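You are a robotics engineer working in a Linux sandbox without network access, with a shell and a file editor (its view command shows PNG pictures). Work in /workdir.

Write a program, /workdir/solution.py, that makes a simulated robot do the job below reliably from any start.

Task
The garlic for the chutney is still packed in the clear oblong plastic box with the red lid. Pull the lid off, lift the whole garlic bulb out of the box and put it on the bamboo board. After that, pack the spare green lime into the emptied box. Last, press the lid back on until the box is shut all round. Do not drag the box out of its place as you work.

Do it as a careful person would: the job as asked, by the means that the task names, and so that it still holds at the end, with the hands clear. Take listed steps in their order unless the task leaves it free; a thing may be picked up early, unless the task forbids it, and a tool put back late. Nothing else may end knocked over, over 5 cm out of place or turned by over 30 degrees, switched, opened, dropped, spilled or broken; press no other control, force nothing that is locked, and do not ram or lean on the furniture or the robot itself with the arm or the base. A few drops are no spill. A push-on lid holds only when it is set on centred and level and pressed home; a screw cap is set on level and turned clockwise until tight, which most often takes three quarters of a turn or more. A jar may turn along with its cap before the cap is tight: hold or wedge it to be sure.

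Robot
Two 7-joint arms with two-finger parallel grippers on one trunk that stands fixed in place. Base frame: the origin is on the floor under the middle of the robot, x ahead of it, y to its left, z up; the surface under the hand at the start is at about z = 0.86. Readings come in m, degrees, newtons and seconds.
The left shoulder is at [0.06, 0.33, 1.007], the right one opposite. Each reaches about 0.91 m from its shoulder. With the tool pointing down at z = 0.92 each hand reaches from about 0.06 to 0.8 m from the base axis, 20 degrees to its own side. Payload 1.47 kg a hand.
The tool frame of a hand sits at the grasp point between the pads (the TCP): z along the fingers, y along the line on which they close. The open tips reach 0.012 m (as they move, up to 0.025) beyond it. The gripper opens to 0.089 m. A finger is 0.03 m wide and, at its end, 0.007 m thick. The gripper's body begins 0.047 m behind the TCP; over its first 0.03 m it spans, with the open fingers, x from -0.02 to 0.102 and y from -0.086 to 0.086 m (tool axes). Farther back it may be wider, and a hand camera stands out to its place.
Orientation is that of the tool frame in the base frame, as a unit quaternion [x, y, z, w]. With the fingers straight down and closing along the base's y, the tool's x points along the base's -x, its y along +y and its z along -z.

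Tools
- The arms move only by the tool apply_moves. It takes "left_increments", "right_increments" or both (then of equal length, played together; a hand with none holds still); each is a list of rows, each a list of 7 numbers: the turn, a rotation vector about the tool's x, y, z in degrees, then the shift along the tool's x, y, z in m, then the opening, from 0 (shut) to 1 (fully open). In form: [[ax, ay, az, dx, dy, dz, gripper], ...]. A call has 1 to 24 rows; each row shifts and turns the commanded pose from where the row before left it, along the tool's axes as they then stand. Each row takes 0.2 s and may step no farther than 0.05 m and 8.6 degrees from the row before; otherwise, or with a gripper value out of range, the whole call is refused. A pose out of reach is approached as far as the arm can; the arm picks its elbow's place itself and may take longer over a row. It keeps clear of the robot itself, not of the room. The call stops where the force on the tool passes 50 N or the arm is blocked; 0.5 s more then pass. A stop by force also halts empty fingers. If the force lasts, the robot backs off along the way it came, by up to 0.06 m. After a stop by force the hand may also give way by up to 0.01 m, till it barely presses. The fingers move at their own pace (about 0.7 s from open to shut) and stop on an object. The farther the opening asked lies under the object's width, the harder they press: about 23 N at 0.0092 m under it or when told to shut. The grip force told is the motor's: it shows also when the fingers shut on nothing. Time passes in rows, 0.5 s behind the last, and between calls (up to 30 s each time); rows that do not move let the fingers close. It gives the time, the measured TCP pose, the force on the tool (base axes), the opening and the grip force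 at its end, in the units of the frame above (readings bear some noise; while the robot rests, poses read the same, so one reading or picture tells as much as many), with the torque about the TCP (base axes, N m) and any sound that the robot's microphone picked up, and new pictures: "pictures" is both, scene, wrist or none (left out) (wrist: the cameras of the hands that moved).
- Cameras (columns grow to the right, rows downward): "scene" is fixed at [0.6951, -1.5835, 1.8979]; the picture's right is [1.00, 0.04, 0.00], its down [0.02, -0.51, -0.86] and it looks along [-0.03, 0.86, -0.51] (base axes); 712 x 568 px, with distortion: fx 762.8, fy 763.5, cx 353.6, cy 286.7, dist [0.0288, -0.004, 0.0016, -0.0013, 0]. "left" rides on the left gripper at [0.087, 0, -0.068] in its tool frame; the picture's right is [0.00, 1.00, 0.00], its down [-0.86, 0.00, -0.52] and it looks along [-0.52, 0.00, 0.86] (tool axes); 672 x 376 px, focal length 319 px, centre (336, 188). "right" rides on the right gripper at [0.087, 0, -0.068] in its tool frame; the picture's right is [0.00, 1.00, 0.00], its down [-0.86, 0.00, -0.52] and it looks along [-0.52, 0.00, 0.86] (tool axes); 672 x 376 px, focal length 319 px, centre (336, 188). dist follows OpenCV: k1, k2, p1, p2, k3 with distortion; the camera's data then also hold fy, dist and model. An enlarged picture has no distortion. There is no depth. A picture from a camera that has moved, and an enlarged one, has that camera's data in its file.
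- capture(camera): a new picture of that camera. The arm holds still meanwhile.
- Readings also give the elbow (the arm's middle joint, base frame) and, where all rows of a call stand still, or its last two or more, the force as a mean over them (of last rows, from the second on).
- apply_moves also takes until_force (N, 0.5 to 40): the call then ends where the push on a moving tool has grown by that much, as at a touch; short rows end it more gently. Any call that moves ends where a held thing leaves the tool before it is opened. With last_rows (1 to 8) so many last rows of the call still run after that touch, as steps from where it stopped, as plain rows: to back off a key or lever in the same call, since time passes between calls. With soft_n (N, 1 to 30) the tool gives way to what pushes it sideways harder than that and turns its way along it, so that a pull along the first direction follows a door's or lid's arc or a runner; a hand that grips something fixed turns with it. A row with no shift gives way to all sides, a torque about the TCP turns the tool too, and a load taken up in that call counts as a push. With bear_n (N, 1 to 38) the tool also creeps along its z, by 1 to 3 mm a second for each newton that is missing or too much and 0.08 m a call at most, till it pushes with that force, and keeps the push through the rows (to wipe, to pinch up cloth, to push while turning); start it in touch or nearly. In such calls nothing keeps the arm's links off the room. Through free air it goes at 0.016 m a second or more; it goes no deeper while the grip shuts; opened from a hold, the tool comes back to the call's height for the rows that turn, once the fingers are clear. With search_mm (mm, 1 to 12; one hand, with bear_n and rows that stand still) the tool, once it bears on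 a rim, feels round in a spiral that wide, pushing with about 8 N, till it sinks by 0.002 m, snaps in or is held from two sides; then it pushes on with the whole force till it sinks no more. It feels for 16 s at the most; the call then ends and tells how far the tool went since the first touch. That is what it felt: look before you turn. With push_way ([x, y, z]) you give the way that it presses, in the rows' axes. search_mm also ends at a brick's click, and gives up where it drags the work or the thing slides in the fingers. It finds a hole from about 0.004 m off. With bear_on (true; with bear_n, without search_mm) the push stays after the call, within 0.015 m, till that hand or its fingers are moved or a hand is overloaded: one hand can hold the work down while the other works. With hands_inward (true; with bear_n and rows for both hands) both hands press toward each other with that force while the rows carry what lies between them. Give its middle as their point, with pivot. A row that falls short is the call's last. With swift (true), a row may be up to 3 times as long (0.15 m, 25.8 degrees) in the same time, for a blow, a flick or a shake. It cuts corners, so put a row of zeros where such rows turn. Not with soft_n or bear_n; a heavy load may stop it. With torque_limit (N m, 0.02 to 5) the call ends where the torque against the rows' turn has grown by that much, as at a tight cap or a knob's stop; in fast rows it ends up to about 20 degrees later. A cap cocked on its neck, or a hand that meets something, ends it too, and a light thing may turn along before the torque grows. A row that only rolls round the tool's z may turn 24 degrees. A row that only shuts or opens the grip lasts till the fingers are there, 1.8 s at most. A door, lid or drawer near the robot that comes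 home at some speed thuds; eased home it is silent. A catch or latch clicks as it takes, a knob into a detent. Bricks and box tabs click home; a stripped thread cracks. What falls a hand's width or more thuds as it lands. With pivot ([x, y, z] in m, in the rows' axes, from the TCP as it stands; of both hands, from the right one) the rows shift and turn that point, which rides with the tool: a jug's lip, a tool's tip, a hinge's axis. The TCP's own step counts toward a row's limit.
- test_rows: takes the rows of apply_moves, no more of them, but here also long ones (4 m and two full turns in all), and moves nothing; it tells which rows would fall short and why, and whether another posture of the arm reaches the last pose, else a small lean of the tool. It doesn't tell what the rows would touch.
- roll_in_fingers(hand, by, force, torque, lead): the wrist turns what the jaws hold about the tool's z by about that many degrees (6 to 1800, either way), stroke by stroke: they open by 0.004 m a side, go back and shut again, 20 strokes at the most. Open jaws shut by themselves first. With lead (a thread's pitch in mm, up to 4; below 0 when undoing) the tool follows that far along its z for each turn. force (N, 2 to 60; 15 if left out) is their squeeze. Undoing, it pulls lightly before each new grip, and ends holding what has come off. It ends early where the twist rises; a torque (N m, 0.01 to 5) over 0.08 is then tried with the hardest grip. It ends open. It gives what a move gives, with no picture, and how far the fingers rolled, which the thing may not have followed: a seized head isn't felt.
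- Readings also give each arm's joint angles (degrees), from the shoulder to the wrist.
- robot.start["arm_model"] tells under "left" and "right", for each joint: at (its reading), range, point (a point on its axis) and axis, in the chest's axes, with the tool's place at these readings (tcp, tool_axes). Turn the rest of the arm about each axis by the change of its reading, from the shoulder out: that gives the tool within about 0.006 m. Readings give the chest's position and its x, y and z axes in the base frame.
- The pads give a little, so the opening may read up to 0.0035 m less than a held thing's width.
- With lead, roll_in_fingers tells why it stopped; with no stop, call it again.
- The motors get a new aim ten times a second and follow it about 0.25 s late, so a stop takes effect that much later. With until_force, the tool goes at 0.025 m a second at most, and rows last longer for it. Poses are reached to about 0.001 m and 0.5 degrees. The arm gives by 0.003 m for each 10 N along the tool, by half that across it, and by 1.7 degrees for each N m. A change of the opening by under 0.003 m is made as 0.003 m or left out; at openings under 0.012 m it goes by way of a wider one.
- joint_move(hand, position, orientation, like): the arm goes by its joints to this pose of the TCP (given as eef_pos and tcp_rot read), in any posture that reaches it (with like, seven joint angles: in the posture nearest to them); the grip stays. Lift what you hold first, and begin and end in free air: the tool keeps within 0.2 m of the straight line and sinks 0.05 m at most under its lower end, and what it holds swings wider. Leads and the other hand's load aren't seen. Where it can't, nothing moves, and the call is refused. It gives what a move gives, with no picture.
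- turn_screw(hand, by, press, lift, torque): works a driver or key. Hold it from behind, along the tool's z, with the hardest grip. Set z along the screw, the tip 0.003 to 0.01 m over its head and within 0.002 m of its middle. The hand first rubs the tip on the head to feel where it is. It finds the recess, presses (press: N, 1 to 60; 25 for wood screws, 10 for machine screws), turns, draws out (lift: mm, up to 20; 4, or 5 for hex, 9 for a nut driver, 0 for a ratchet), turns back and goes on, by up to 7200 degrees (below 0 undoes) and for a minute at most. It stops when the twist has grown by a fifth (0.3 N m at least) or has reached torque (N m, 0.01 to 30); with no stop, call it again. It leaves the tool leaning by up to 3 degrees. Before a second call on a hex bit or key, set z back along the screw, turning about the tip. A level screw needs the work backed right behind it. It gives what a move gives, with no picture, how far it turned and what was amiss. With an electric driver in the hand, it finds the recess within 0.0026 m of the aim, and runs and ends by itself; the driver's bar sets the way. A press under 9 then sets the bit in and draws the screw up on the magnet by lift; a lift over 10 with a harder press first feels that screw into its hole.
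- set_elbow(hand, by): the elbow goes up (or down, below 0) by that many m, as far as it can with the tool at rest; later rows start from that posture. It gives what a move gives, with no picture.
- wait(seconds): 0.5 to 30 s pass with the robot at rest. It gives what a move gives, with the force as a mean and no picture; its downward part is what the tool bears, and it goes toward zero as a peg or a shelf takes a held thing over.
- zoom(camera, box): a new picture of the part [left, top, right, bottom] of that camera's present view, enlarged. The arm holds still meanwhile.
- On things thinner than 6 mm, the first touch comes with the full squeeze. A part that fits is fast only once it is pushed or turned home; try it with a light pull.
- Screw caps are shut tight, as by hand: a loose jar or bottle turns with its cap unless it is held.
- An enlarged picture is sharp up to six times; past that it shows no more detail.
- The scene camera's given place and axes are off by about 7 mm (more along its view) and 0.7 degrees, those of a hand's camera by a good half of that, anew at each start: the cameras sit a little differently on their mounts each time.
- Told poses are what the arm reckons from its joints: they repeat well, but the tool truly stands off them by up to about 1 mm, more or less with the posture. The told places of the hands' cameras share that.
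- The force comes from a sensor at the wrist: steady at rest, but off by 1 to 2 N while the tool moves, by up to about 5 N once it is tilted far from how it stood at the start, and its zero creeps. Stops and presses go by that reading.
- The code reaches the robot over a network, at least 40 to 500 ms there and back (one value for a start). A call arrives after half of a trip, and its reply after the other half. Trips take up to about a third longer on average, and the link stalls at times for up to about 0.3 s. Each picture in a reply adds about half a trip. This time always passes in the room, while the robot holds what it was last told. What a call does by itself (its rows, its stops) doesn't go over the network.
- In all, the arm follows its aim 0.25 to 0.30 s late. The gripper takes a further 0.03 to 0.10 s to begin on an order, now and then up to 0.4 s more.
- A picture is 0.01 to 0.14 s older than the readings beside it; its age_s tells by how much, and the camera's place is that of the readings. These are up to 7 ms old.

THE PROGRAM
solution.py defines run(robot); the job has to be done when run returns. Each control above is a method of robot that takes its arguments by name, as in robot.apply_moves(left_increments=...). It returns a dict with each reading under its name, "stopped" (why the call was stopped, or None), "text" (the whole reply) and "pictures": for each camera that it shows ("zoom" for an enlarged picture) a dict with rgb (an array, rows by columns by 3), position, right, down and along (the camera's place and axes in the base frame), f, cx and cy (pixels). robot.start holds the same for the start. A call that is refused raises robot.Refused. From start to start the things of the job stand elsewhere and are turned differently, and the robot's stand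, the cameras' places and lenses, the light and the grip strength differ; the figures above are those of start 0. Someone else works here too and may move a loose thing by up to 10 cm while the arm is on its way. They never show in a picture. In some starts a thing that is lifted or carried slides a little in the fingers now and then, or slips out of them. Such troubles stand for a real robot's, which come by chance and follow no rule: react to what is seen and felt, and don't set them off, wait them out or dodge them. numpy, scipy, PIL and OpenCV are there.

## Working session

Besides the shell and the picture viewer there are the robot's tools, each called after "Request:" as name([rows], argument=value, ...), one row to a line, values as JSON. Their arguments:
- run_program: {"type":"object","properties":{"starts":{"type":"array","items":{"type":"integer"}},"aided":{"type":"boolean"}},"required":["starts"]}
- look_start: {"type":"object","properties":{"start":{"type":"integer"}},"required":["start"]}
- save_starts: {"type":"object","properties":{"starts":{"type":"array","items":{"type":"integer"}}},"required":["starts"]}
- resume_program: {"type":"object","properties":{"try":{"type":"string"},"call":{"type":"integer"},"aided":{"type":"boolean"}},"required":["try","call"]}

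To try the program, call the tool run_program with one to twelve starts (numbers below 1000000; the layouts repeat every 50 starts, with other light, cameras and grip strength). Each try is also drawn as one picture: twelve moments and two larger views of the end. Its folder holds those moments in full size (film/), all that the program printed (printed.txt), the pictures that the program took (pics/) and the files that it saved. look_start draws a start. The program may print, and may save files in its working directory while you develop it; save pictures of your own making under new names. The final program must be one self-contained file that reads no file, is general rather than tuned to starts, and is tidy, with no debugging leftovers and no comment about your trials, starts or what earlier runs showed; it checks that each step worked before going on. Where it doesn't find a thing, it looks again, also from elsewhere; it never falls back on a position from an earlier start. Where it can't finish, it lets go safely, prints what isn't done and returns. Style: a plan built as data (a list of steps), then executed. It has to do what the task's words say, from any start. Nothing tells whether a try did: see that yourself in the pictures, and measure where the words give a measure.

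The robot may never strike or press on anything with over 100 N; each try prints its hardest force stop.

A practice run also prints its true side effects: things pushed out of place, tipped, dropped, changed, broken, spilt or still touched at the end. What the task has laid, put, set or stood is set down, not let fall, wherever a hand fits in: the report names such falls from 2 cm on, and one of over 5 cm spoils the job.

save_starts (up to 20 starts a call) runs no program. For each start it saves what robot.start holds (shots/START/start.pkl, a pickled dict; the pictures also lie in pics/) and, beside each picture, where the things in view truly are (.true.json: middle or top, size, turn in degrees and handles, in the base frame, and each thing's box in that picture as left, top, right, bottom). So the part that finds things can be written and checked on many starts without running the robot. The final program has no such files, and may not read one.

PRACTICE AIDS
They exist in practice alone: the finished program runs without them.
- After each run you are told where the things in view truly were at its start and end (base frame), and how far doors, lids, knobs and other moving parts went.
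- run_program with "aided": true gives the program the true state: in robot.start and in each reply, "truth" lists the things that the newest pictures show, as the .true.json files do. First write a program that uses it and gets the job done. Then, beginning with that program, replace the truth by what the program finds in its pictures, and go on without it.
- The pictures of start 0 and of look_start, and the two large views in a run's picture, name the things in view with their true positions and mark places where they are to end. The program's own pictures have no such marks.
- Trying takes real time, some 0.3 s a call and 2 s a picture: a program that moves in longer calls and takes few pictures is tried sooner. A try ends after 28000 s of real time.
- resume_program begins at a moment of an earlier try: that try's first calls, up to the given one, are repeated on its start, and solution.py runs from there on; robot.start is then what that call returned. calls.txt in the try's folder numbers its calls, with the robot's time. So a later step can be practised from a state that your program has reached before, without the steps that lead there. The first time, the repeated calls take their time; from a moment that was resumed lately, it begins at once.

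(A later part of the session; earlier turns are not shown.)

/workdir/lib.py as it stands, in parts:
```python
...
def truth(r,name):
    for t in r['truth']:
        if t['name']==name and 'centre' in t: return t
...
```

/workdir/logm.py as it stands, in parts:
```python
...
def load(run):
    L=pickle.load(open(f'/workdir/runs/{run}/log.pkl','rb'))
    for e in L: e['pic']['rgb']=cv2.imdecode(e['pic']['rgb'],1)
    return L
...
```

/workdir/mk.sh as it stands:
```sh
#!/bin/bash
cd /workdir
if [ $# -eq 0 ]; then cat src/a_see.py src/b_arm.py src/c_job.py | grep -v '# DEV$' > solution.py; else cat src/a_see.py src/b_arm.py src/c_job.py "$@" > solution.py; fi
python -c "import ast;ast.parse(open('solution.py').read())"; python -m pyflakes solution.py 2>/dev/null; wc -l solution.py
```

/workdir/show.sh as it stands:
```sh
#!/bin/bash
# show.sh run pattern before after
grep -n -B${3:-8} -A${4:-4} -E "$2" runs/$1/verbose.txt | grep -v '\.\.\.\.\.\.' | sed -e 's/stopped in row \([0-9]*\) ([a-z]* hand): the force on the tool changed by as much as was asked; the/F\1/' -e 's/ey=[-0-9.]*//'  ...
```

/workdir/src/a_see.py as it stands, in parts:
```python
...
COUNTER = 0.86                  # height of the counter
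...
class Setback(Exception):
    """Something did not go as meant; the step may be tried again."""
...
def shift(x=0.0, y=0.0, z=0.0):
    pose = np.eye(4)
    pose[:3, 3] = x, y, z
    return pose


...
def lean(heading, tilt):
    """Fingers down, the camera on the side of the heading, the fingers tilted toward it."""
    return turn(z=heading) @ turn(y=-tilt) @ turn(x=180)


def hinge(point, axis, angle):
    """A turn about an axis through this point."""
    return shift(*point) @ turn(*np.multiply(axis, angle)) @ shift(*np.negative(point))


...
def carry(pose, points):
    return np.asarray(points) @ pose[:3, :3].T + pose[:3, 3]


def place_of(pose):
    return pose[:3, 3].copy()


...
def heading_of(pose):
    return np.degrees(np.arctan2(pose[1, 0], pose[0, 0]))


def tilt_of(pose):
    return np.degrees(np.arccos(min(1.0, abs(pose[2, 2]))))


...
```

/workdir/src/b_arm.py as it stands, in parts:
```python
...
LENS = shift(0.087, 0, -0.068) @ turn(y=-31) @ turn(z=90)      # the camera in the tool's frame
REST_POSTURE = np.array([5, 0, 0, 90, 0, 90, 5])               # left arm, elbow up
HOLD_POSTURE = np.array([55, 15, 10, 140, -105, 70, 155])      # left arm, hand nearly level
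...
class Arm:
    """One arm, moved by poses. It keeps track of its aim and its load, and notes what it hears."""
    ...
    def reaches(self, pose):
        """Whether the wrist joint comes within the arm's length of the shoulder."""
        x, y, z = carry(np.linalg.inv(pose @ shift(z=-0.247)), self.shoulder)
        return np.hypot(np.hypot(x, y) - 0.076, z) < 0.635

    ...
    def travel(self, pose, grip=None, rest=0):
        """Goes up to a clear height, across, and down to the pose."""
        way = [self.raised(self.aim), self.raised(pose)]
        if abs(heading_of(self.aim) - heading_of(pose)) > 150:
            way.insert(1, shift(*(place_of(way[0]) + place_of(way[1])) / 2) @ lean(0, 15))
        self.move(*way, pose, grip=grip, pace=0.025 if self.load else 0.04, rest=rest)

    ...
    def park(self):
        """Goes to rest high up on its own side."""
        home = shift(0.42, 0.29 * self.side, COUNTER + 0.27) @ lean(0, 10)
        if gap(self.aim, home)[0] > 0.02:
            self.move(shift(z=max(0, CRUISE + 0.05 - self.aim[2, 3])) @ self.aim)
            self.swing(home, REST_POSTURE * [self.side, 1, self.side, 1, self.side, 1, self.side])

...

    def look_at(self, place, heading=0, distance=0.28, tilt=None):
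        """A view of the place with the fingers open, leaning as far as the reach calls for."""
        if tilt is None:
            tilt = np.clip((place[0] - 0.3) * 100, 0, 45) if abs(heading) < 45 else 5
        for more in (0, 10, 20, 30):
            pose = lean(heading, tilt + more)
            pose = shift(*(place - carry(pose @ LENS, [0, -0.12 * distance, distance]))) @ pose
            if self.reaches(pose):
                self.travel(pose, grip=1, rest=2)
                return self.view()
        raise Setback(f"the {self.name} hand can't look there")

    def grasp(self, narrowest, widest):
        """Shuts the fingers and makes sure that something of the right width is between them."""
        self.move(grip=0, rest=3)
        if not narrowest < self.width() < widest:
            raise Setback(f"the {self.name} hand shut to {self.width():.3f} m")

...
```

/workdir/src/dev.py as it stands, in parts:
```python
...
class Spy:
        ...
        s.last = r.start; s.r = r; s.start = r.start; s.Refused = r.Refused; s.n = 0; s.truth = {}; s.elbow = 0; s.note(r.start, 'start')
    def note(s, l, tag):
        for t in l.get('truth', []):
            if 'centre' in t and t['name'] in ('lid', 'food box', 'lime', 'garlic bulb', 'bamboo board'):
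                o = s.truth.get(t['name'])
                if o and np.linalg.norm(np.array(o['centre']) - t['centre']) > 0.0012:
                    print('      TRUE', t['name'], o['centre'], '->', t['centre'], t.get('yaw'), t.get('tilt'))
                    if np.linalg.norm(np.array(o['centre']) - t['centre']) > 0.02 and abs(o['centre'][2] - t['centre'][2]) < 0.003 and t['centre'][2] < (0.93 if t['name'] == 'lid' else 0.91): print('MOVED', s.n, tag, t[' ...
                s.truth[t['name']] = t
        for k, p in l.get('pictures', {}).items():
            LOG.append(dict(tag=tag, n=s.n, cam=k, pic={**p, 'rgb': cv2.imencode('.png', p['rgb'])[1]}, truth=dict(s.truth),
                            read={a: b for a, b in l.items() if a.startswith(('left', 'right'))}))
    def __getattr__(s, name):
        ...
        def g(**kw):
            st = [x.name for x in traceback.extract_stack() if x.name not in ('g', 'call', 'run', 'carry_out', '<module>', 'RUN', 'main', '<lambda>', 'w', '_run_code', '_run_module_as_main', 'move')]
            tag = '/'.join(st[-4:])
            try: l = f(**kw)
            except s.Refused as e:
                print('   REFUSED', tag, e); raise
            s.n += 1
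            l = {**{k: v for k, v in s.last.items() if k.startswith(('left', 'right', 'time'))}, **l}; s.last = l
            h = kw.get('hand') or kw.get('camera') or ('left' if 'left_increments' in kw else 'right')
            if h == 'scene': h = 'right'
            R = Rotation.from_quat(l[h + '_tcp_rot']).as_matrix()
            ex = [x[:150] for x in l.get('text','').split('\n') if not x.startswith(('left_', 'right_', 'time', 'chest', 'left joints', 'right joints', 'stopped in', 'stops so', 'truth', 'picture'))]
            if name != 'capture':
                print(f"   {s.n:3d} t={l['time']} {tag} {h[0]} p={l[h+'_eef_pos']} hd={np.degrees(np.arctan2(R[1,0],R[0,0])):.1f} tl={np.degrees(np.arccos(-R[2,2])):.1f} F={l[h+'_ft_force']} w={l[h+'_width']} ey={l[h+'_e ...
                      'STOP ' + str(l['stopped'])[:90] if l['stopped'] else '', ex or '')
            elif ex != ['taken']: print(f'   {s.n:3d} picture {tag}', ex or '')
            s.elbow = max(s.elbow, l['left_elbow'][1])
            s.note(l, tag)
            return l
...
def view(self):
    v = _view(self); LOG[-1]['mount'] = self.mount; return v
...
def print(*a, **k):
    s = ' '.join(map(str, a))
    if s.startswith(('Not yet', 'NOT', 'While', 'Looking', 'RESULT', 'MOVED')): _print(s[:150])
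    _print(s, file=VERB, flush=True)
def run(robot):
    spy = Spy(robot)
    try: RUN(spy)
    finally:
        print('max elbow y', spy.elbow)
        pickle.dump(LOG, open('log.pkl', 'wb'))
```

```bash
cd /workdir && python - <<'E'
import re
s=open('src/b_arm.py').read()
old=s[s.index("    def look_at("):s.index("    def grasp(")]
new='''    def look_at(self, place, heading=0, distance=0.28):
        """A view of the place with the fingers open, leaning as far as the reach calls for."""
        away = (place - self.shoulder) * [1, 1, 0]
        reach = np.linalg.norm(away)
        upright = lean(heading, 5 if heading else np.clip((reach - 0.38) * 115, -5, 45))
        upright = shift(*(place - carry(upright @ LENS, [0, -0.12 * distance, distance]))) @ upright
        for angle in (0, 8, 16, 24):
            pose = hinge(place, np.cross(away / reach, [0, 0, 1]), angle) @ upright
            if self.reaches(pose):
                self.travel(pose, grip=1, rest=2)
                return self.view()
        raise Setback(f"the {self.name} hand can't look there")

'''
s=s.replace(old,new)
s=s.replace('''        """Goes to rest high up on its own side."""
        home = shift(0.42, 0.29 * self.side, COUNTER + 0.27) @ lean(0, 10)''','''        """Goes to rest on its own side, stretched out so that the elbow keeps off any wall."""
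        home = shift(0.53, 0.29 * self.side, COUNTER + 0.24) @ lean(0, 0)''')
open('src/b_arm.py','w').write(s)
d=open('src/dev.py').read()
d=d.replace('''            s.elbow = max(s.elbow, l['left_elbow'][1])
''','''            tip = s.tip(l['left_joint angles'])
            if tip[1] > 0.475 and h == 'left' and name != 'capture': print('      TIP', tip, 'corner x', round(s.truth.get('food box', {'centre': [0.58]})['centre'][0] - 0.6, 2))
            if 'leant' in l.get('text', ''): print('LEANT', s.n, tag, tip, ex[:1])
''')
d=d.replace('''    def note(s, l, tag):''','''    def tip(s, q):
        m = s.start['arm_model']['left']; pt = np.array(m['point']) + s.start['chest position']; ax = np.array(m['axis'])
        Rs = Rotation.from_rotvec(ax * np.radians(np.array(q) - m['at'])[:, None]).as_matrix(); R = np.eye(3); t = np.zeros(3)
        for Ri, p in zip(Rs[:3], pt[:3]): t = t + R @ (p - Ri @ p); R = R @ Ri
        return R @ (pt[3] + 0.135 * ax[3]) + t
    def note(s, l, tag):''')
d=d.replace("'RESULT', 'MOVED')","'RESULT', 'MOVED', 'LEANT')").replace("        print('max elbow y', spy.elbow)\n","").replace("np.arccos(-R[2,2])","np.arccos(min(1,-R[2,2]))")
open('src/dev.py','w').write(d)
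E
cat > ev.py <<'E'
import pickle,numpy as np
exec(open('src/a_see.py').read()); exec(open('src/b_arm.py').read())
np.set_printoptions(precision=3,suppress=True)
def tipof(pose,sw):
    S=np.array([0.06,0.33,1.007]); W=carry(pose,[0,0,-0.247]); 
    for _ in range(5):
        z=pose[:3,2]; u=W-S; ax=np.cross(u,z); 
        r=(S-carry(pose,[0,0,-0.247])); r-=z*(r@z); r/=np.linalg.norm(r)
        W=carry(pose,[0,0,-0.247])+0.076*r
    D=np.linalg.norm(W-S); n=(W-S)/D; a,b=0.2977,0.3512
    x=(a*a-b*b+D*D)/(2*D); h=np.sqrt(max(0,a*a-x*x))
    up=np.array([0,0,1])-n*n[2]; up/=np.linalg.norm(up); out=np.cross(up,n)
    c,s=np.cos(np.radians(sw)),np.sin(np.radians(sw))
    E=S+x*n+h*(c*up+s*out); return E,E+0.135*(c*out-s*up)
print('old park',tipof(shift(0.42,0.29,1.13)@lean(0,10),9))
for x,z in ((0.5,1.1),(0.53,1.1),(0.55,1.1),(0.53,1.13)): print(x,z,tipof(shift(x,0.29,z)@lean(0,0),9))
class R: start=pickle.load(open('shots/12/start.pkl','rb'))
a=Arm(R,'left',[]); a.view=lambda:None
a.travel=lambda pose,**k: print('     ',place_of(pose),round(tilt_of(pose)),tipof(pose,7)[1])
for bx in (0.38,0.48,0.58,0.63):
    print(bx)
    for x,y in ((0, 0), (-0.03, 0.27), (0.2, 0.03), (0.17, 0.27), (-0.12, 0.1)):
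        try: a.look_at(np.array([bx+x,-0.02+y,0.86]),distance=0.34)
        except Setback as e: print(e)
a=Arm(R,'right',[]); a.view=lambda:None
a.travel=lambda pose,**k: print('     ',place_of(pose),round(tilt_of(pose)),round(heading_of(pose)))
for b in ((0.38,-0.02),(0.53,-0.02),(0.58,0.03),(0.63,0.08)):
    print(b)
    for h,d in ((0,0.25),(80,0.2),(-80,0.2),(70,0.22)): a.look_at(np.array([*b,0.92]),h,d)
E
python ev.py
```

```text
old park (array([-0.031,  0.38 ,  1.286]), array([0.004, 0.51 , 1.274]))
0.5 1.1 (array([0.082, 0.36 , 1.302]), array([0.108, 0.492, 1.287]))
0.53 1.1 (array([0.111, 0.356, 1.299]), array([0.136, 0.487, 1.283]))
0.55 1.1 (array([0.132, 0.353, 1.295]), array([0.156, 0.484, 1.279]))
0.53 1.13 (array([0.117, 0.353, 1.298]), array([0.142, 0.485, 1.283]))
0.38
      [ 0.386 -0.02   1.11 ] 11 [0.208 0.398 1.29 ]
      [0.424 0.25  1.099] 5 [0.076 0.491 1.291]
      [0.518 0.01  1.102] 27 [0.214 0.404 1.286]
      [0.545 0.25  1.11 ] 13 [0.113 0.483 1.291]
      [0.334 0.08  1.099] 5 [0.145 0.469 1.29 ]
0.48
      [ 0.45  -0.02   1.108] 19 [0.216 0.391 1.288]
      [0.494 0.25  1.106] 2 [0.11  0.483 1.292]
      [0.577 0.01  1.088] 37 [0.228 0.396 1.279]
      [0.596 0.25  1.104] 25 [0.12  0.483 1.29 ]
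      [0.408 0.08  1.106] 1 [0.165 0.451 1.292]
0.58
      [ 0.511 -0.02   1.1  ] 28 [0.226 0.385 1.283]
      [0.545 0.25  1.11 ] 13 [0.113 0.483 1.291]
      [0.645 0.01  1.07 ] 45 [0.255 0.382 1.264]
      [0.649 0.25  1.089] 36 [0.139 0.48  1.286]
      [0.468 0.08  1.11 ] 11 [0.175 0.444 1.291]
0.63
      [ 0.541 -0.02   1.094] 33 [0.232 0.382 1.28 ]
      [0.57  0.25  1.108] 19 [0.115 0.483 1.291]
      [0.695 0.01  1.07 ] 45 [0.28  0.37  1.245]
      [0.676 0.25  1.077] 42 [0.156 0.478 1.282]
      [0.496 0.08  1.11 ] 15 [0.179 0.441 1.29 ]
(0.38, -0.02)
      [ 0.375 -0.02   1.082] 8 0
      [ 0.377 -0.034  1.035] 5 80
      [ 0.377 -0.006  1.035] 5 -80
      [ 0.377 -0.028  1.054] 5 70
(0.53, -0.02)
      [ 0.487 -0.02   1.077] 21 0
      [ 0.527 -0.034  1.035] 5 80
      [ 0.527 -0.006  1.035] 5 -80
      [ 0.527 -0.028  1.054] 5 70
(0.58, 0.03)
      [0.516 0.03  1.069] 29 0
      [0.577 0.016 1.035] 5 80
      [0.564 0.035 1.035] 7 -80
      [0.577 0.022 1.054] 5 70
(0.63, 0.08)
      [0.545 0.08  1.059] 37 0
      [0.615 0.056 1.032] 12 81
      [0.602 0.076 1.032] 15 -80
      [0.612 0.062 1.052] 12 71
```

```bash
cd /workdir && python - <<'E'
s=open('src/b_arm.py').read()
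s=s.replace('''        """Goes to rest on its own side, stretched out so that the elbow keeps off any wall."""
        home = shift(0.53, 0.29 * self.side, COUNTER + 0.24) @ lean(0, 0)''','''        """Goes to rest high up on its own side."""
        home = shift(*REST[self.name]) @ lean(0, 0)''')
s=s.replace('''REST_POSTURE =''','''REST = {"left": (0.53, 0.29, COUNTER + 0.25),                  # stretched, the elbow off the wall
        "right": (0.45, -0.36, COUNTER + 0.25)}
REST_POSTURE =''',1)
open('src/b_arm.py','w').write(s)
E
./mk.sh src/dev.py
```

```text
1072 solution.py
```

Request:
run_program(starts=[5,7,12,13,14,15,16,17,18,20], aided=true)

```text
start 5: the program ran to its end; ended at 227 s after 127 calls; force stops 0; side effects: none; picture: runs/019_start5/film.png
truly, at the start (base frame, m): food box middle [0.58, 0.03, 0.89], turned 0.0 degrees; garlic bulb middle [0.579, 0.029, 0.89], turned -90.0 degrees; bamboo board middle [0.863, -0.115, 0.869], turned -94.0 degrees; lime middle [0.48, 0.367, 0.884]; food box top [0.58, 0.03, 0.864], turned 0.0 degrees; lid middle [0.58, 0.03, 0.919], turned 0.0 degrees
truly, at the end (base frame, m): food box middle [0.581, 0.025, 0.89], turned -2.0 degrees; garlic bulb middle [0.783, 0.056, 0.904], turned 159.0 degrees; bamboo board middle [0.863, -0.115, 0.869], turned -94.0 degrees; lime middle [0.591, 0.017, 0.888]; food box top [0.581, 0.025, 0.864], turned -2.0 degrees; garlic clove middle [0.732, 0.242, 0.87], turned -142.0 degrees; garlic clove middle [0.738, 0.278, 0.87], turned 126.0 degrees; lid middle [0.581, 0.025, 0.919], turned -2.0 degrees; small steel plate middle [0.76, 0.255, 0.868], turned -90.0 degrees; small steel bowl middle [0.73, 0.435, 0.88], turned -90.0 degrees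; garlic clove middle [0.764, 0.223, 0.87], turned -90.0 degrees; garlic clove middle [0.775, 0.28, 0.87], turned 94.0 degrees; garlic clove middle [0.79, 0.249, 0.87], turned 2.0 degrees; small steel bowl middle [0.82, 0.38, 0.88], turned -90.0 degrees; small steel bowl middle [0.83, 0.48, 0.88], turned -90.0 degrees; rock salt cup middle [0.753, -0.565, 0.882], turned -90.0 degrees
truly, parts that move: top left counter drawer slides from 0 (shut) to 705 (open) mm: 0 at the start, 0 to 0 on the way, 0 at the end

start 7: the program ran to its end; ended at 353 s after 198 calls; force stops 0; side effects: none; picture: runs/019_start7/film.png
truly, at the start (base frame, m): food box middle [0.58, 0.03, 0.89], turned 0.0 degrees; garlic bulb middle [0.579, 0.029, 0.89], turned -90.0 degrees; bamboo board middle [0.863, -0.115, 0.869], turned -94.0 degrees; lime middle [0.455, 0.148, 0.884]; food box top [0.58, 0.03, 0.864], turned 0.0 degrees; lid middle [0.58, 0.03, 0.919], turned 0.0 degrees
truly, at the end (base frame, m): food box middle [0.581, 0.026, 0.89], turned -1.0 degrees; garlic bulb middle [0.776, 0.049, 0.904], turned 159.0 degrees; bamboo board middle [0.863, -0.115, 0.869], turned -94.0 degrees; lime middle [0.58, 0.027, 0.888]; food box top [0.581, 0.026, 0.864], turned -1.0 degrees; garlic clove middle [0.732, 0.242, 0.87], turned -142.0 degrees; garlic clove middle [0.738, 0.279, 0.87], turned 126.0 degrees; lid middle [0.581, 0.026, 0.919], turned -1.0 degrees; small steel plate middle [0.76, 0.255, 0.868], turned -90.0 degrees; small steel bowl middle [0.73, 0.435, 0.88], turned -90.0 degrees; garlic clove middle [0.764, 0.223, 0.87], turned -90.0 degrees; garlic clove middle [0.775, 0.281, 0.87], turned 94.0 degrees; garlic clove middle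 [0.79, 0.249, 0.87], turned 2.0 degrees; small steel bowl middle [0.82, 0.38, 0.88], turned -90.0 degrees; small steel bowl middle [0.83, 0.48, 0.88], turned -90.0 degrees; rock salt cup middle [0.753, -0.565, 0.882], turned -90.0 degrees
truly, parts that move: top left counter drawer slides from 0 (shut) to 705 (open) mm: 0 at the start, 0 to 0 on the way, 0 at the end
Not yet done: set the lid on the box (the load slipped out of the right hand)
Not yet done: set the lid on the box (the load slipped out of the right hand)
Not yet done: set the lid on the box (the right hand did not get there: out of reach)

start 12: the program ran to its end; ended at 258 s after 127 calls; force stops 0; side effects: none; picture: runs/019_start12/film.png
truly, at the start (base frame, m): food box middle [0.58, -0.02, 0.89], turned 0.0 degrees; garlic bulb middle [0.579, -0.021, 0.89], turned -90.0 degrees; bamboo board middle [0.863, -0.165, 0.869], turned -94.0 degrees; lime middle [0.512, 0.416, 0.884]; lid middle [0.58, -0.02, 0.919], turned 0.0 degrees
truly, at the end (base frame, m): food box middle [0.58, -0.024, 0.89], turned 0.0 degrees; garlic bulb middle [0.784, 0.005, 0.904], turned 157.0 degrees; bamboo board middle [0.863, -0.165, 0.869], turned -94.0 degrees; lime middle [0.572, -0.034, 0.888]; food box top [0.58, -0.024, 0.864], turned 0.0 degrees; small steel bowl middle [0.73, 0.385, 0.88], turned -90.0 degrees; garlic clove middle [0.738, 0.228, 0.87], turned 126.0 degrees; garlic clove middle [0.732, 0.192, 0.87], turned -142.0 degrees; small steel plate middle [0.76, 0.205, 0.868], turned -90.0 degrees; garlic clove middle [0.775, 0.23, 0.87], turned 94.0 degrees; garlic clove middle [0.764, 0.173, 0.87], turned -90.0 degrees; garlic clove middle [0.79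, 0.199, 0.87], turned 2.0 degrees; lid middle [0.58, -0.024, 0.919], turned 0.0 degrees; small steel bowl middle [0.82, 0.33, 0.88], turned -90.0 degrees; small steel bowl middle [0.83, 0.43, 0.88], turned -90.0 degrees
truly, parts that move: top left counter drawer slides from 0 (shut) to 705 (open) mm: 0 at the start, 0 to 0 on the way, 0 at the end

start 13: the program ran to its end; ended at 231 s after 127 calls; force stops 0; side effects: none; picture: runs/019_start13/film.png
truly, at the start (base frame, m): food box middle [0.48, 0.03, 0.89], turned 0.0 degrees; garlic bulb middle [0.479, 0.029, 0.89], turned -90.0 degrees; bamboo board middle [0.763, -0.115, 0.869], turned -94.0 degrees; lime middle [0.484, 0.332, 0.884]; food box top [0.48, 0.03, 0.864], turned 0.0 degrees; lid middle [0.48, 0.03, 0.919], turned 0.0 degrees; garlic clove middle [0.632, 0.242, 0.87], turned -142.0 degrees; garlic clove middle [0.638, 0.279, 0.87], turned 126.0 degrees
truly, at the end (base frame, m): food box middle [0.48, 0.027, 0.89], turned -1.0 degrees; garlic bulb middle [0.676, 0.059, 0.904], turned 155.0 degrees; bamboo board middle [0.763, -0.115, 0.869], turned -94.0 degrees; lime middle [0.473, 0.018, 0.888]; food box top [0.48, 0.027, 0.864], turned -1.0 degrees; garlic clove middle [0.638, 0.279, 0.87], turned 126.0 degrees; garlic clove middle [0.632, 0.242, 0.87], turned -142.0 degrees; small steel plate middle [0.66, 0.255, 0.868], turned -90.0 degrees; garlic clove middle [0.675, 0.281, 0.87], turned 94.0 degrees; garlic clove middle [0.664, 0.223, 0.87], turned -90.0 degrees; garlic clove middle [0.69, 0.249, 0.87], turned 2.0 degrees; small steel bowl middle [0.63, 0.435, 0.88], turned -90.0 degrees; small steel bowl middle [0.72, 0.38, 0.88], turned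 -90.0 degrees; lid middle [0.48, 0.027, 0.919], turned -1.0 degrees; small steel bowl middle [0.73, 0.48, 0.88], turned -90.0 degrees; stone mortar middle [0.82, 0.25, 0.896], turned -90.0 degrees

start 14: the program ran to its end; ended at 239 s after 129 calls; force stops 0; side effects: none; picture: runs/019_start14/film.png
truly, at the start (base frame, m): food box middle [0.48, -0.02, 0.89], turned 0.0 degrees; garlic bulb middle [0.479, -0.021, 0.89], turned -90.0 degrees; bamboo board middle [0.763, -0.165, 0.869], turned -94.0 degrees; lime middle [0.511, 0.15, 0.884]; food box top [0.48, -0.02, 0.864], turned 0.0 degrees; lid middle [0.48, -0.02, 0.919], turned 0.0 degrees; garlic clove middle [0.632, 0.192, 0.87], turned -142.0 degrees; garlic clove middle [0.638, 0.229, 0.87], turned 126.0 degrees; garlic clove middle [0.664, 0.173, 0.87], turned -90.0 degrees; small steel plate middle [0.66, 0.205, 0.868], turned -90.0 degrees; garlic clove middle [0.675, 0.231, 0.87], turned 94.0 degrees; garlic clove middle [0.69, 0.199, 0.87], turned 2.0 degrees
truly, at the end (base frame, m): food box middle [0.482, -0.023, 0.89], turned -1.0 degrees; garlic bulb middle [0.674, 0.01, 0.904], turned 150.0 degrees; bamboo board middle [0.763, -0.165, 0.869], turned -94.0 degrees; lime middle [0.481, -0.023, 0.888]; food box top [0.482, -0.023, 0.864], turned -1.0 degrees; garlic clove middle [0.638, 0.229, 0.87], turned 126.0 degrees; small steel bowl middle [0.63, 0.385, 0.88], turned -90.0 degrees; garlic clove middle [0.632, 0.192, 0.87], turned -142.0 degrees; garlic clove middle [0.675, 0.231, 0.87], turned 94.0 degrees; small steel plate middle [0.66, 0.205, 0.868], turned -90.0 degrees; garlic clove middle [0.664, 0.173, 0.87], turned -90.0 degrees; garlic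 clove middle [0.69, 0.199, 0.87], turned 2.0 degrees; small steel bowl middle [0.72, 0.33, 0.88], turned -90.0 degrees; small steel bowl middle [0.73, 0.43, 0.88], turned -90.0 degrees; lid middle [0.482, -0.023, 0.919], turned -1.0 degrees; stone mortar middle [0.82, 0.2, 0.896], turned -90.0 degrees

start 15: the program ran to its end; ended at 270 s after 127 calls; force stops 0; side effects: none; picture: runs/019_start15/film.png
truly, at the start (base frame, m): food box middle [0.53, 0.03, 0.89], turned 0.0 degrees; garlic bulb middle [0.529, 0.029, 0.89], turned -90.0 degrees; bamboo board middle [0.813, -0.115, 0.869], turned -94.0 degrees; lime middle [0.483, 0.164, 0.884]; food box top [0.53, 0.03, 0.864], turned 0.0 degrees; lid middle [0.53, 0.03, 0.919], turned 0.0 degrees
truly, at the end (base frame, m): food box middle [0.53, 0.028, 0.89], turned -1.0 degrees; garlic bulb middle [0.724, 0.06, 0.904], turned 157.0 degrees; bamboo board middle [0.813, -0.115, 0.869], turned -94.0 degrees; lime middle [0.532, 0.026, 0.888]; food box top [0.53, 0.028, 0.864], turned -1.0 degrees; garlic clove middle [0.682, 0.242, 0.87], turned -142.0 degrees; garlic clove middle [0.688, 0.279, 0.87], turned 126.0 degrees; small steel plate middle [0.71, 0.255, 0.868], turned -90.0 degrees; garlic clove middle [0.714, 0.223, 0.87], turned -90.0 degrees; garlic clove middle [0.725, 0.28, 0.87], turned 94.0 degrees; small steel bowl middle [0.68, 0.435, 0.88], turned -90.0 degrees; lid middle [0.53, 0.028, 0.919], turned -1.0 degrees; garlic clove middle [0.74, 0.249, 0.87], turned 2.0 degrees; small steel bowl middle [0.77, 0.38, 0.88], turned -90.0 degrees; small steel bowl middle [0.78, 0.48, 0.88], turned -90.0 degrees; turmeric cup middle [0.742, -0.511, 0.882],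 turned -90.0 degrees

start 16: the program ran to its end; ended at 295 s after 150 calls; force stops 0; side effects: none; picture: runs/019_start16/film.png
truly, at the start (base frame, m): food box middle [0.58, 0.03, 0.89], turned 0.0 degrees; garlic bulb middle [0.579, 0.029, 0.89], turned -90.0 degrees; bamboo board middle [0.863, -0.115, 0.869], turned -94.0 degrees; lime middle [0.63, 0.237, 0.884]; food box top [0.58, 0.03, 0.864], turned 0.0 degrees; lid middle [0.58, 0.03, 0.919], turned 0.0 degrees
truly, at the end (base frame, m): food box middle [0.58, 0.026, 0.89], turned -1.0 degrees; garlic bulb middle [0.782, 0.058, 0.904], turned 158.0 degrees; bamboo board middle [0.863, -0.115, 0.869], turned -94.0 degrees; lime middle [0.581, 0.025, 0.888]; food box top [0.58, 0.026, 0.864], turned -1.0 degrees; garlic clove middle [0.732, 0.242, 0.87], turned -142.0 degrees; garlic clove middle [0.738, 0.278, 0.87], turned 126.0 degrees; lid middle [0.58, 0.026, 0.919], turned -1.0 degrees; small steel plate middle [0.76, 0.255, 0.868], turned -90.0 degrees; small steel bowl middle [0.73, 0.435, 0.88], turned -90.0 degrees; garlic clove middle [0.764, 0.223, 0.87], turned -90.0 degrees; garlic clove middle [0.775, 0.28, 0.87], turned 94.0 degrees; garlic clove middle [0.79, 0.249, 0.87], turned 2.0 degrees; small steel bowl middle [0.82, 0.38, 0.88], turned -90.0 degrees; small steel bowl middle [0.83, 0.48, 0.88], turned -90.0 degrees; rock salt cup middle [0.753, -0.565, 0.882], turned -90.0 degrees
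truly, parts that move: top left counter drawer slides from 0 (shut) to 705 (open) mm: 0 at the start, 0 to 0 on the way, 0 at the end; second left counter drawer slides from 0 (shut) to 705 (open) mm: 0 at the start, 0 to 0 on the way, 0 at the end
Not yet done: set the lid on the box (the load slipped out of the right hand)
Not yet done: set the lid on the box (the right hand did not get there: out of reach)

start 17: the program ran to its end; ended at 266 s after 143 calls; force stops 0; side effects: none; picture: runs/019_start17/film.png
truly, at the start (base frame, m): food box middle [0.53, -0.02, 0.89], turned 0.0 degrees; garlic bulb middle [0.529, -0.021, 0.89], turned -90.0 degrees; bamboo board middle [0.813, -0.165, 0.869], turned -94.0 degrees; lime middle [0.498, 0.235, 0.884]; food box top [0.53, -0.02, 0.864], turned 0.0 degrees; lid middle [0.53, -0.02, 0.919], turned 0.0 degrees
truly, at the end (base frame, m): food box middle [0.532, -0.022, 0.89], turned -2.0 degrees; garlic bulb middle [0.727, 0.005, 0.904], turned 153.0 degrees; bamboo board middle [0.813, -0.165, 0.869], turned -94.0 degrees; lime middle [0.534, -0.023, 0.888]; food box top [0.532, -0.022, 0.864], turned -2.0 degrees; small steel bowl middle [0.68, 0.385, 0.88], turned -90.0 degrees; garlic clove middle [0.688, 0.229, 0.87], turned 126.0 degrees; garlic clove middle [0.682, 0.192, 0.87], turned -142.0 degrees; garlic clove middle [0.725, 0.23, 0.87], turned 94.0 degrees; small steel plate middle [0.71, 0.205, 0.868], turned -90.0 degrees; garlic clove middle [0.714, 0.173, 0.87], turned -90.0 degrees; garlic clove middle [0.74, 0.199, 0.87], turned 2.0 degrees; small steel bowl middle [0.77, 0.33, 0.88], turned -90.0 degrees; lid middle [0.532, -0.022, 0.919], turned -2.0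 degrees; small steel bowl middle [0.78, 0.43, 0.88], turned -90.0 degrees; stone mortar middle [0.87, 0.2, 0.896], turned -90.0 degrees
Not yet done: set the lid on the box (the load slipped out of the right hand)

start 18: the program ran to its end; ended at 289 s after 144 calls; force stops 0; side effects: none; picture: runs/019_start18/film.png
truly, at the start (base frame, m): food box middle [0.48, 0.03, 0.89], turned 0.0 degrees; garlic bulb middle [0.479, 0.029, 0.89], turned -90.0 degrees; bamboo board middle [0.763, -0.115, 0.869], turned -94.0 degrees; lime middle [0.533, 0.454, 0.884]; food box top [0.48, 0.03, 0.864], turned 0.0 degrees; lid middle [0.48, 0.03, 0.919], turned 0.0 degrees
truly, at the end (base frame, m): food box middle [0.48, 0.025, 0.89], turned -1.0 degrees; garlic bulb middle [0.673, 0.058, 0.904], turned 152.0 degrees; bamboo board middle [0.763, -0.115, 0.869], turned -94.0 degrees; lime middle [0.467, 0.024, 0.887]; food box top [0.48, 0.025, 0.864], turned -1.0 degrees; garlic clove middle [0.638, 0.279, 0.87], turned 126.0 degrees; garlic clove middle [0.632, 0.242, 0.87], turned -142.0 degrees; small steel plate middle [0.66, 0.255, 0.868], turned -90.0 degrees; garlic clove middle [0.675, 0.281, 0.87], turned 94.0 degrees; garlic clove middle [0.664, 0.223, 0.87], turned -90.0 degrees; garlic clove middle [0.69, 0.249, 0.87], turned 2.0 degrees; small steel bowl middle [0.634, 0.441, 0.88], turned -88.0 degrees; small steel bowl middle [0.72, 0.38, 0.88], turned -90.0 degrees; lid middle [0.48, 0.025, 0.919], turned -1.0 degrees; small steel bowl middle [0.73, 0.48, 0.88], turned -90.0 degrees; stone mortar middle [0.82, 0.25, 0.896], turned -90.0 degrees
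Not yet done: pull the lid off (the load slipped out of the right hand)
Not yet done: pack the lime into the box (the fingers met something on their way to the lime)

start 20: the program ran to its end; ended at 263 s after 127 calls; force stops 0; side effects: none; picture: runs/019_start20/film.png
truly, at the start (base frame, m): food box middle [0.58, -0.02, 0.89], turned 0.0 degrees; garlic bulb middle [0.579, -0.021, 0.89], turned -90.0 degrees; bamboo board middle [0.863, -0.165, 0.869], turned -94.0 degrees; lime middle [0.531, 0.249, 0.884]; food box top [0.58, -0.02, 0.864], turned 0.0 degrees; lid middle [0.58, -0.02, 0.919], turned 0.0 degrees
truly, at the end (base frame, m): food box middle [0.581, -0.022, 0.89], turned -1.0 degrees; garlic bulb middle [0.782, 0.006, 0.904], turned 155.0 degrees; bamboo board middle [0.863, -0.165, 0.869], turned -94.0 degrees; lime middle [0.581, -0.023, 0.888]; food box top [0.581, -0.022, 0.864], turned -1.0 degrees; small steel bowl middle [0.73, 0.385, 0.88], turned -90.0 degrees; garlic clove middle [0.738, 0.228, 0.87], turned 126.0 degrees; garlic clove middle [0.732, 0.192, 0.87], turned -142.0 degrees; small steel plate middle [0.76, 0.205, 0.868], turned -90.0 degrees; garlic clove middle [0.775, 0.23, 0.87], turned 94.0 degrees; garlic clove middle [0.764, 0.173, 0.87], turned -90.0 degrees; garlic clove middle [0.79, 0.199, 0.87], turned 2.0 degrees; lid middle [0.581, -0.022, 0.919], turned -1.0 degrees; small steel bowl middle [0.82, 0.33, 0.88], turned -90.0 degrees; small steel bowl middle [0.83, 0.43, 0.88], turned -90.0 degrees
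truly, parts that move: top left counter drawer slides from 0 (shut) to 705 (open) mm: 0 at the start, 0 to 0 on the way, 0 at the end
```

```bash
cd /workdir && grep -h TIP runs/019_*/verbose.txt | sort | uniq -c | sort -k1,1nr | head -20; ./show.sh 019_start7 'Not yet' 12 2 230 | head -70;  ./show.sh 019_start16 'Not yet' 12 2 230
```

```text
      1       TIP [0.1469 0.4802 1.284 ] corner x -0.12
      1       TIP [0.1475 0.4803 1.2837] corner x -0.12
121-   103 t=200.8 set_lid_on/locate_lid/look_at/travel r p=[0.5549, -0.1294, 1.0135] hd=69.7 tl=5.1 F=[-0.3, -0.2, 0.5] w=0.0887   
122-      lid [ 0.5562 -0.1221  0.8788] [ 0.46  0.06 -0.13] [0.15, 0.13]
123-      lid [ 0.5562 -0.1221  0.8786] [ 0.    0.   -0.13] [0.14, 0.17]
124-   105 t=204.4 set_lid_on/take_lid/travel r p=[0.5571, -0.0787, 0.9379] hd=-0.2 tl=0.3 F=[0.1, 0.2, 0.0] w=0.0354   
125-      lid [ 0.5559 -0.1222  0.8783] [ 0.04  0.06 -0.04] [0.15]
126-   107 t=205.8 set_lid_on/take_lid r p=[0.5572, -0.0787, 0.9155] hd=-0.2 tl=0.3 F=[0.4, -0.1, 0.3] w=0.0354   
127-   108 t=207.7 set_lid_on/take_lid/feel r p=[0.5576, -0.0787, 0.9076] hd=-0.2 tl=0.2 F=[0.2, -0.3, 0.6] w=0.0354  STOP F7  
128-   109 t=208.6 set_lid_on/take_lid r p=[0.5573, -0.0785, 0.9085] hd=-0.1 tl=0.3 F=[0.2, 0.0, 0.1] w=0.0354   
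129-   110 t=210.0 set_lid_on/take_lid/grasp r p=[0.5573, -0.0785, 0.9087] hd=-0.1 tl=0.3 F=[-0.1, -0.1, 0.3] w=0.0119   
130-      TRUE lid [0.555, -0.125, 0.878] -> [0.555, -0.121, 0.878] 0.0 0
131-   111 t=212.3 set_lid_on/take_lid r p=[0.5572, -0.0794, 0.9263] hd=-0.1 tl=0.3 F=[-0.2, -0.2, 0.1] w=0.0  STOP stopped in row 10 (right hand): the held thing left the tool; the commanded pose is now th 
132-      TRUE lid [0.555, -0.121, 0.878] -> [0.555, -0.114, 0.878] 0.0 0
133:Not yet done: set the lid on the box (the load slipped out of the right hand)
134-   112 t=213.2 withdraw/let_go r p=[0.557, -0.0795, 0.9325] hd=-0.1 tl=0.3 F=[-0.4, -0.2, -0.2] w=0.0   
135-   113 t=214.7 withdraw/let_go/release r p=[0.5571, -0.0798, 0.9327] hd=-0.1 tl=0.3 F=[-0.2, -0.2, -0.1] w=0.0082   
--
142-      lid [ 0.5559 -0.1118  0.8784] [ 0.    0.   -0.38] [0.13, 0.13]
143-   121 t=230.0 set_lid_on/take_lid/travel r p=[0.5556, -0.0707, 0.936] hd=-0.3 tl=0.4 F=[0.0, -0.2, 0.4] w=0.0354   
144-      lid [ 0.5555 -0.1116  0.8785] [ 0.01  0.06 -0.27] [0.14]
145-   123 t=231.4 set_lid_on/take_lid r p=[0.5555, -0.0701, 0.9146] hd=-0.3 tl=0.4 F=[0.3, 0.2, 0.5] w=0.0354   
146-   124 t=233.0 set_lid_on/take_lid/feel r p=[0.5553, -0.0703, 0.9077] hd=-0.3 tl=0.4 F=[-0.2, -0.2, 0.8] w=0.0354  STOP F5  
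147-   125 t=233.9 set_lid_on/take_lid r p=[0.5552, -0.0701, 0.9088] hd=-0.3 tl=0.4 F=[0.0, -0.1, 0.1] w=0.0354   
148-   126 t=235.6 set_lid_on/take_lid/grasp r p=[0.5553, -0.0701, 0.9089] hd=-0.3 tl=0.4 F=[0.0, -0.2, 0.5] w=0.0119   
149-   127 t=238.7 set_lid_on/take_lid r p=[0.5552, -0.0705, 0.9324] hd=-0.3 tl=0.4 F=[0.0, 0.0, 0.0] w=0.0119   
150-      TRUE lid [0.555, -0.113, 0.878] -> [0.555, -0.113, 0.902] 0.0 0
151-      lid [ 0.5557 -0.1109  0.9025] [ 0.54 -0.03 -0.21] [0.16]
152-   129 t=240.4 set_lid_on/aim_at_box/travel r p=[0.5799, -0.0555, 0.9848] hd=0.1 tl=0.0 F=[-0.2, 0.1, 0.3] w=0.0  STOP stopped in row 5 (right hand): the held thing left the tool; the commanded pose is now the 
153-      TRUE lid [0.555, -0.113, 0.902] -> [0.573, -0.081, 0.88] 7.0 1
154:Not yet done: set the lid on the box (the load slipped out of the right hand)
155-   130 t=241.3 withdraw/let_go r p=[0.5799, -0.0557, 0.9908] hd=0.1 tl=0.2 F=[0.0, -0.1, 0.2] w=0.0   
156-      TRUE lid [0.573, -0.081, 0.88] -> [0.572, -0.081, 0.878] 6.0 0
--
211-      TRUE lid [0.582, 0.03, 0.934] -> [0.582, 0.033, 0.938] -1.0 7
212-   175 t=314.7 set_lid_on/work_lid_on/feel r p=[0.5838, 0.079, 0.9546] hd=-1.0 tl=6.8 F=[0.5, 0.1, -0.2] w=0.0119   
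213-      TRUE lid [0.582, 0.033, 0.938] -> [0.582, 0.033, 0.929] -1.0 7
214-   176 t=316.4 set_lid_on/work_lid_on r p=[0.5833, 0.0745, 0.9541] hd=-1.0 tl=6.8 F=[0.5, 0.2, -0.4] w=0.0119   
215-      TRUE food box [0.581, 0.03, 0.89] -> [0.581, 0.028, 0.89] -1.0 0
216-      TRUE lime [0.58, 0.031, 0.888] -> [0.58, 0.029, 0.888] None None
217-      TRUE lid [0.582, 0.033, 0.929] -> [0.581, 0.028, 0.929] -1.0 7
218-   177 t=318.0 set_lid_on/work_lid_on r p=[0.5832, 0.0706, 0.9536] hd=-1.0 tl=1.2 F=[0.2, -0.3, -0.3] w=0.0119   
219-      TRUE lid [0.581, 0.028, 0.929] -> [0.581, 0.027, 0.925] -1.0 3
220-   178 t=319.5 set_lid_on/release r p=[0.5831, 0.0706, 0.9538] hd=-1.0 tl=1.2 F=[0.1, 0.0, 0.4] w=0.0221   
221-      TRUE lid [0.581, 0.027, 0.925] -> [0.581, 0.026, 0.921] -1.0 0
222-   179 t=321.1 set_lid_on/release r p=[0.5827, 0.0722, 1.0357] hd=-1.0 tl=1.1 F=[-0.1, 0.2, 0.3] w=0.0221   ['right hand out of reach, approached as far as the arm can: row 5 (row 5: the arm is stretched; short by 0.018 m and 
223:Not yet done: set the lid on the box (the right hand did not get there: out of reach)
224-   180 t=322.2 withdraw/let_go/park r p=[0.5817, 0.0701, 1.0394] hd=-1.0 tl=1.2 F=[-0.1, 0.3, 0.4] w=0.0221   
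225-   181 t=324.8 withdraw/let_go/park/swing r p=[0.4504, -0.36, 1.1102] hd=0.1 tl=0.3 F=[-0.2, 0.2, 0.3] w=0.0221   
114-    93 t=197.1 set_lid_on/take_lid/travel r p=[0.5554, -0.0856, 0.9348] hd=-0.1 tl=0.5 F=[0.3, 0.2, -0.2] w=0.0355   
115-      lid [ 0.556  -0.1269  0.8784] [0.03 0.06 0.26] [0.14]
116-    95 t=198.8 set_lid_on/take_lid r p=[0.5551, -0.0855, 0.9124] hd=-0.1 tl=0.5 F=[0.3, 0.1, -0.2] w=0.0355   
117-    96 t=200.4 set_lid_on/take_lid/feel r p=[0.5555, -0.0853, 0.9076] hd=-0.1 tl=0.5 F=[0.2, 0.2, 0.4] w=0.0355  STOP F4  
118-    97 t=201.4 set_lid_on/take_lid r p=[0.5556, -0.0855, 0.9084] hd=-0.1 tl=0.5 F=[0.2, 0.3, -0.1] w=0.0355   
119-    98 t=203.2 set_lid_on/take_lid/grasp r p=[0.5556, -0.0855, 0.9085] hd=0.5 tl=0.3 F=[0.2, 0.3, -0.2] w=0.0121   
120-      TRUE lid [0.556, -0.125, 0.878] -> [0.556, -0.129, 0.878] 0.0 0
121-    99 t=206.5 set_lid_on/take_lid r p=[0.5556, -0.0854, 0.9329] hd=0.5 tl=0.3 F=[0.2, 0.1, -0.5] w=0.0121   
122-      TRUE lid [0.556, -0.129, 0.878] -> [0.556, -0.129, 0.902] 0.0 0
123-      lid [ 0.5562 -0.1307  0.9029] [0.26 0.29 0.34] [0.18]
124-   101 t=208.6 set_lid_on/aim_at_box/travel r p=[0.5758, -0.061, 0.984] hd=0.5 tl=0.2 F=[0.1, 0.1, -0.4] w=0.0  STOP stopped in row 4 (right hand): the held thing left the tool; the commanded pose is now the 
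125-      TRUE lid [0.556, -0.129, 0.902] -> [0.563, -0.11, 0.878] 4.0 0
126:Not yet done: set the lid on the box (the load slipped out of the right hand)
127-   102 t=209.7 withdraw/let_go r p=[0.5755, -0.0617, 0.9898] hd=0.5 tl=0.2 F=[0.2, 0.2, -0.1] w=0.0   
128-   103 t=211.3 withdraw/let_go/release r p=[0.5756, -0.0617, 0.99] hd=0.5 tl=0.2 F=[0.3, 0.2, -0.1] w=0.0082   
--
160-      TRUE lid [0.582, 0.028, 0.934] -> [0.581, 0.032, 0.938] -1.0 6
161-   127 t=251.1 set_lid_on/work_lid_on/feel r p=[0.583, 0.079, 0.9549] hd=-1.2 tl=6.5 F=[0.0, 0.3, -0.6] w=0.0121   
162-      TRUE lid [0.581, 0.032, 0.938] -> [0.582, 0.032, 0.929] -1.0 7
163-   128 t=253.1 set_lid_on/work_lid_on r p=[0.5821, 0.0744, 0.9545] hd=-1.2 tl=6.5 F=[-0.1, 0.4, -0.5] w=0.0121   
164-      TRUE food box [0.582, 0.03, 0.89] -> [0.581, 0.027, 0.89] -1.0 0
165-      TRUE lime [0.582, 0.029, 0.888] -> [0.581, 0.026, 0.888] None None
166-      TRUE lid [0.582, 0.032, 0.929] -> [0.581, 0.028, 0.929] -1.0 7
167-   129 t=255.0 set_lid_on/work_lid_on r p=[0.5819, 0.0708, 0.9546] hd=-1.0 tl=1.4 F=[0.3, 0.4, -0.5] w=0.0121   
168-      TRUE lid [0.581, 0.028, 0.929] -> [0.581, 0.027, 0.925] -1.0 1
169-   130 t=256.6 set_lid_on/release r p=[0.582, 0.0708, 0.9546] hd=-1.2 tl=1.4 F=[0.2, 0.3, -0.2] w=0.0218   
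170-      TRUE lid [0.581, 0.027, 0.925] -> [0.581, 0.027, 0.921] -1.0 0
171-   131 t=258.4 set_lid_on/release r p=[0.5823, 0.0707, 1.0336] hd=-1.2 tl=1.4 F=[0.2, 0.3, -0.3] w=0.0218   ['right hand out of reach, approached as far as the arm can: row 5 (row 5: the arm is stretched; short by 0.021 m and 
172:Not yet done: set the lid on the box (the right hand did not get there: out of reach)
173-   132 t=259.4 withdraw/let_go/park r p=[0.5808, 0.0707, 1.0364] hd=-1.0 tl=1.2 F=[0.7, 0.7, -0.3] w=0.0218   ['right hand out of reach, approached as far as the arm can: row 1 (row 1: the arm is stretched; short by 0.004 m an
174-   133 t=262.2 withdraw/let_go/park/swing r p=[0.4501, -0.3604, 1.11] hd=0.0 tl=0.3 F=[0.0, 0.3, -0.3] w=0.0218   
```

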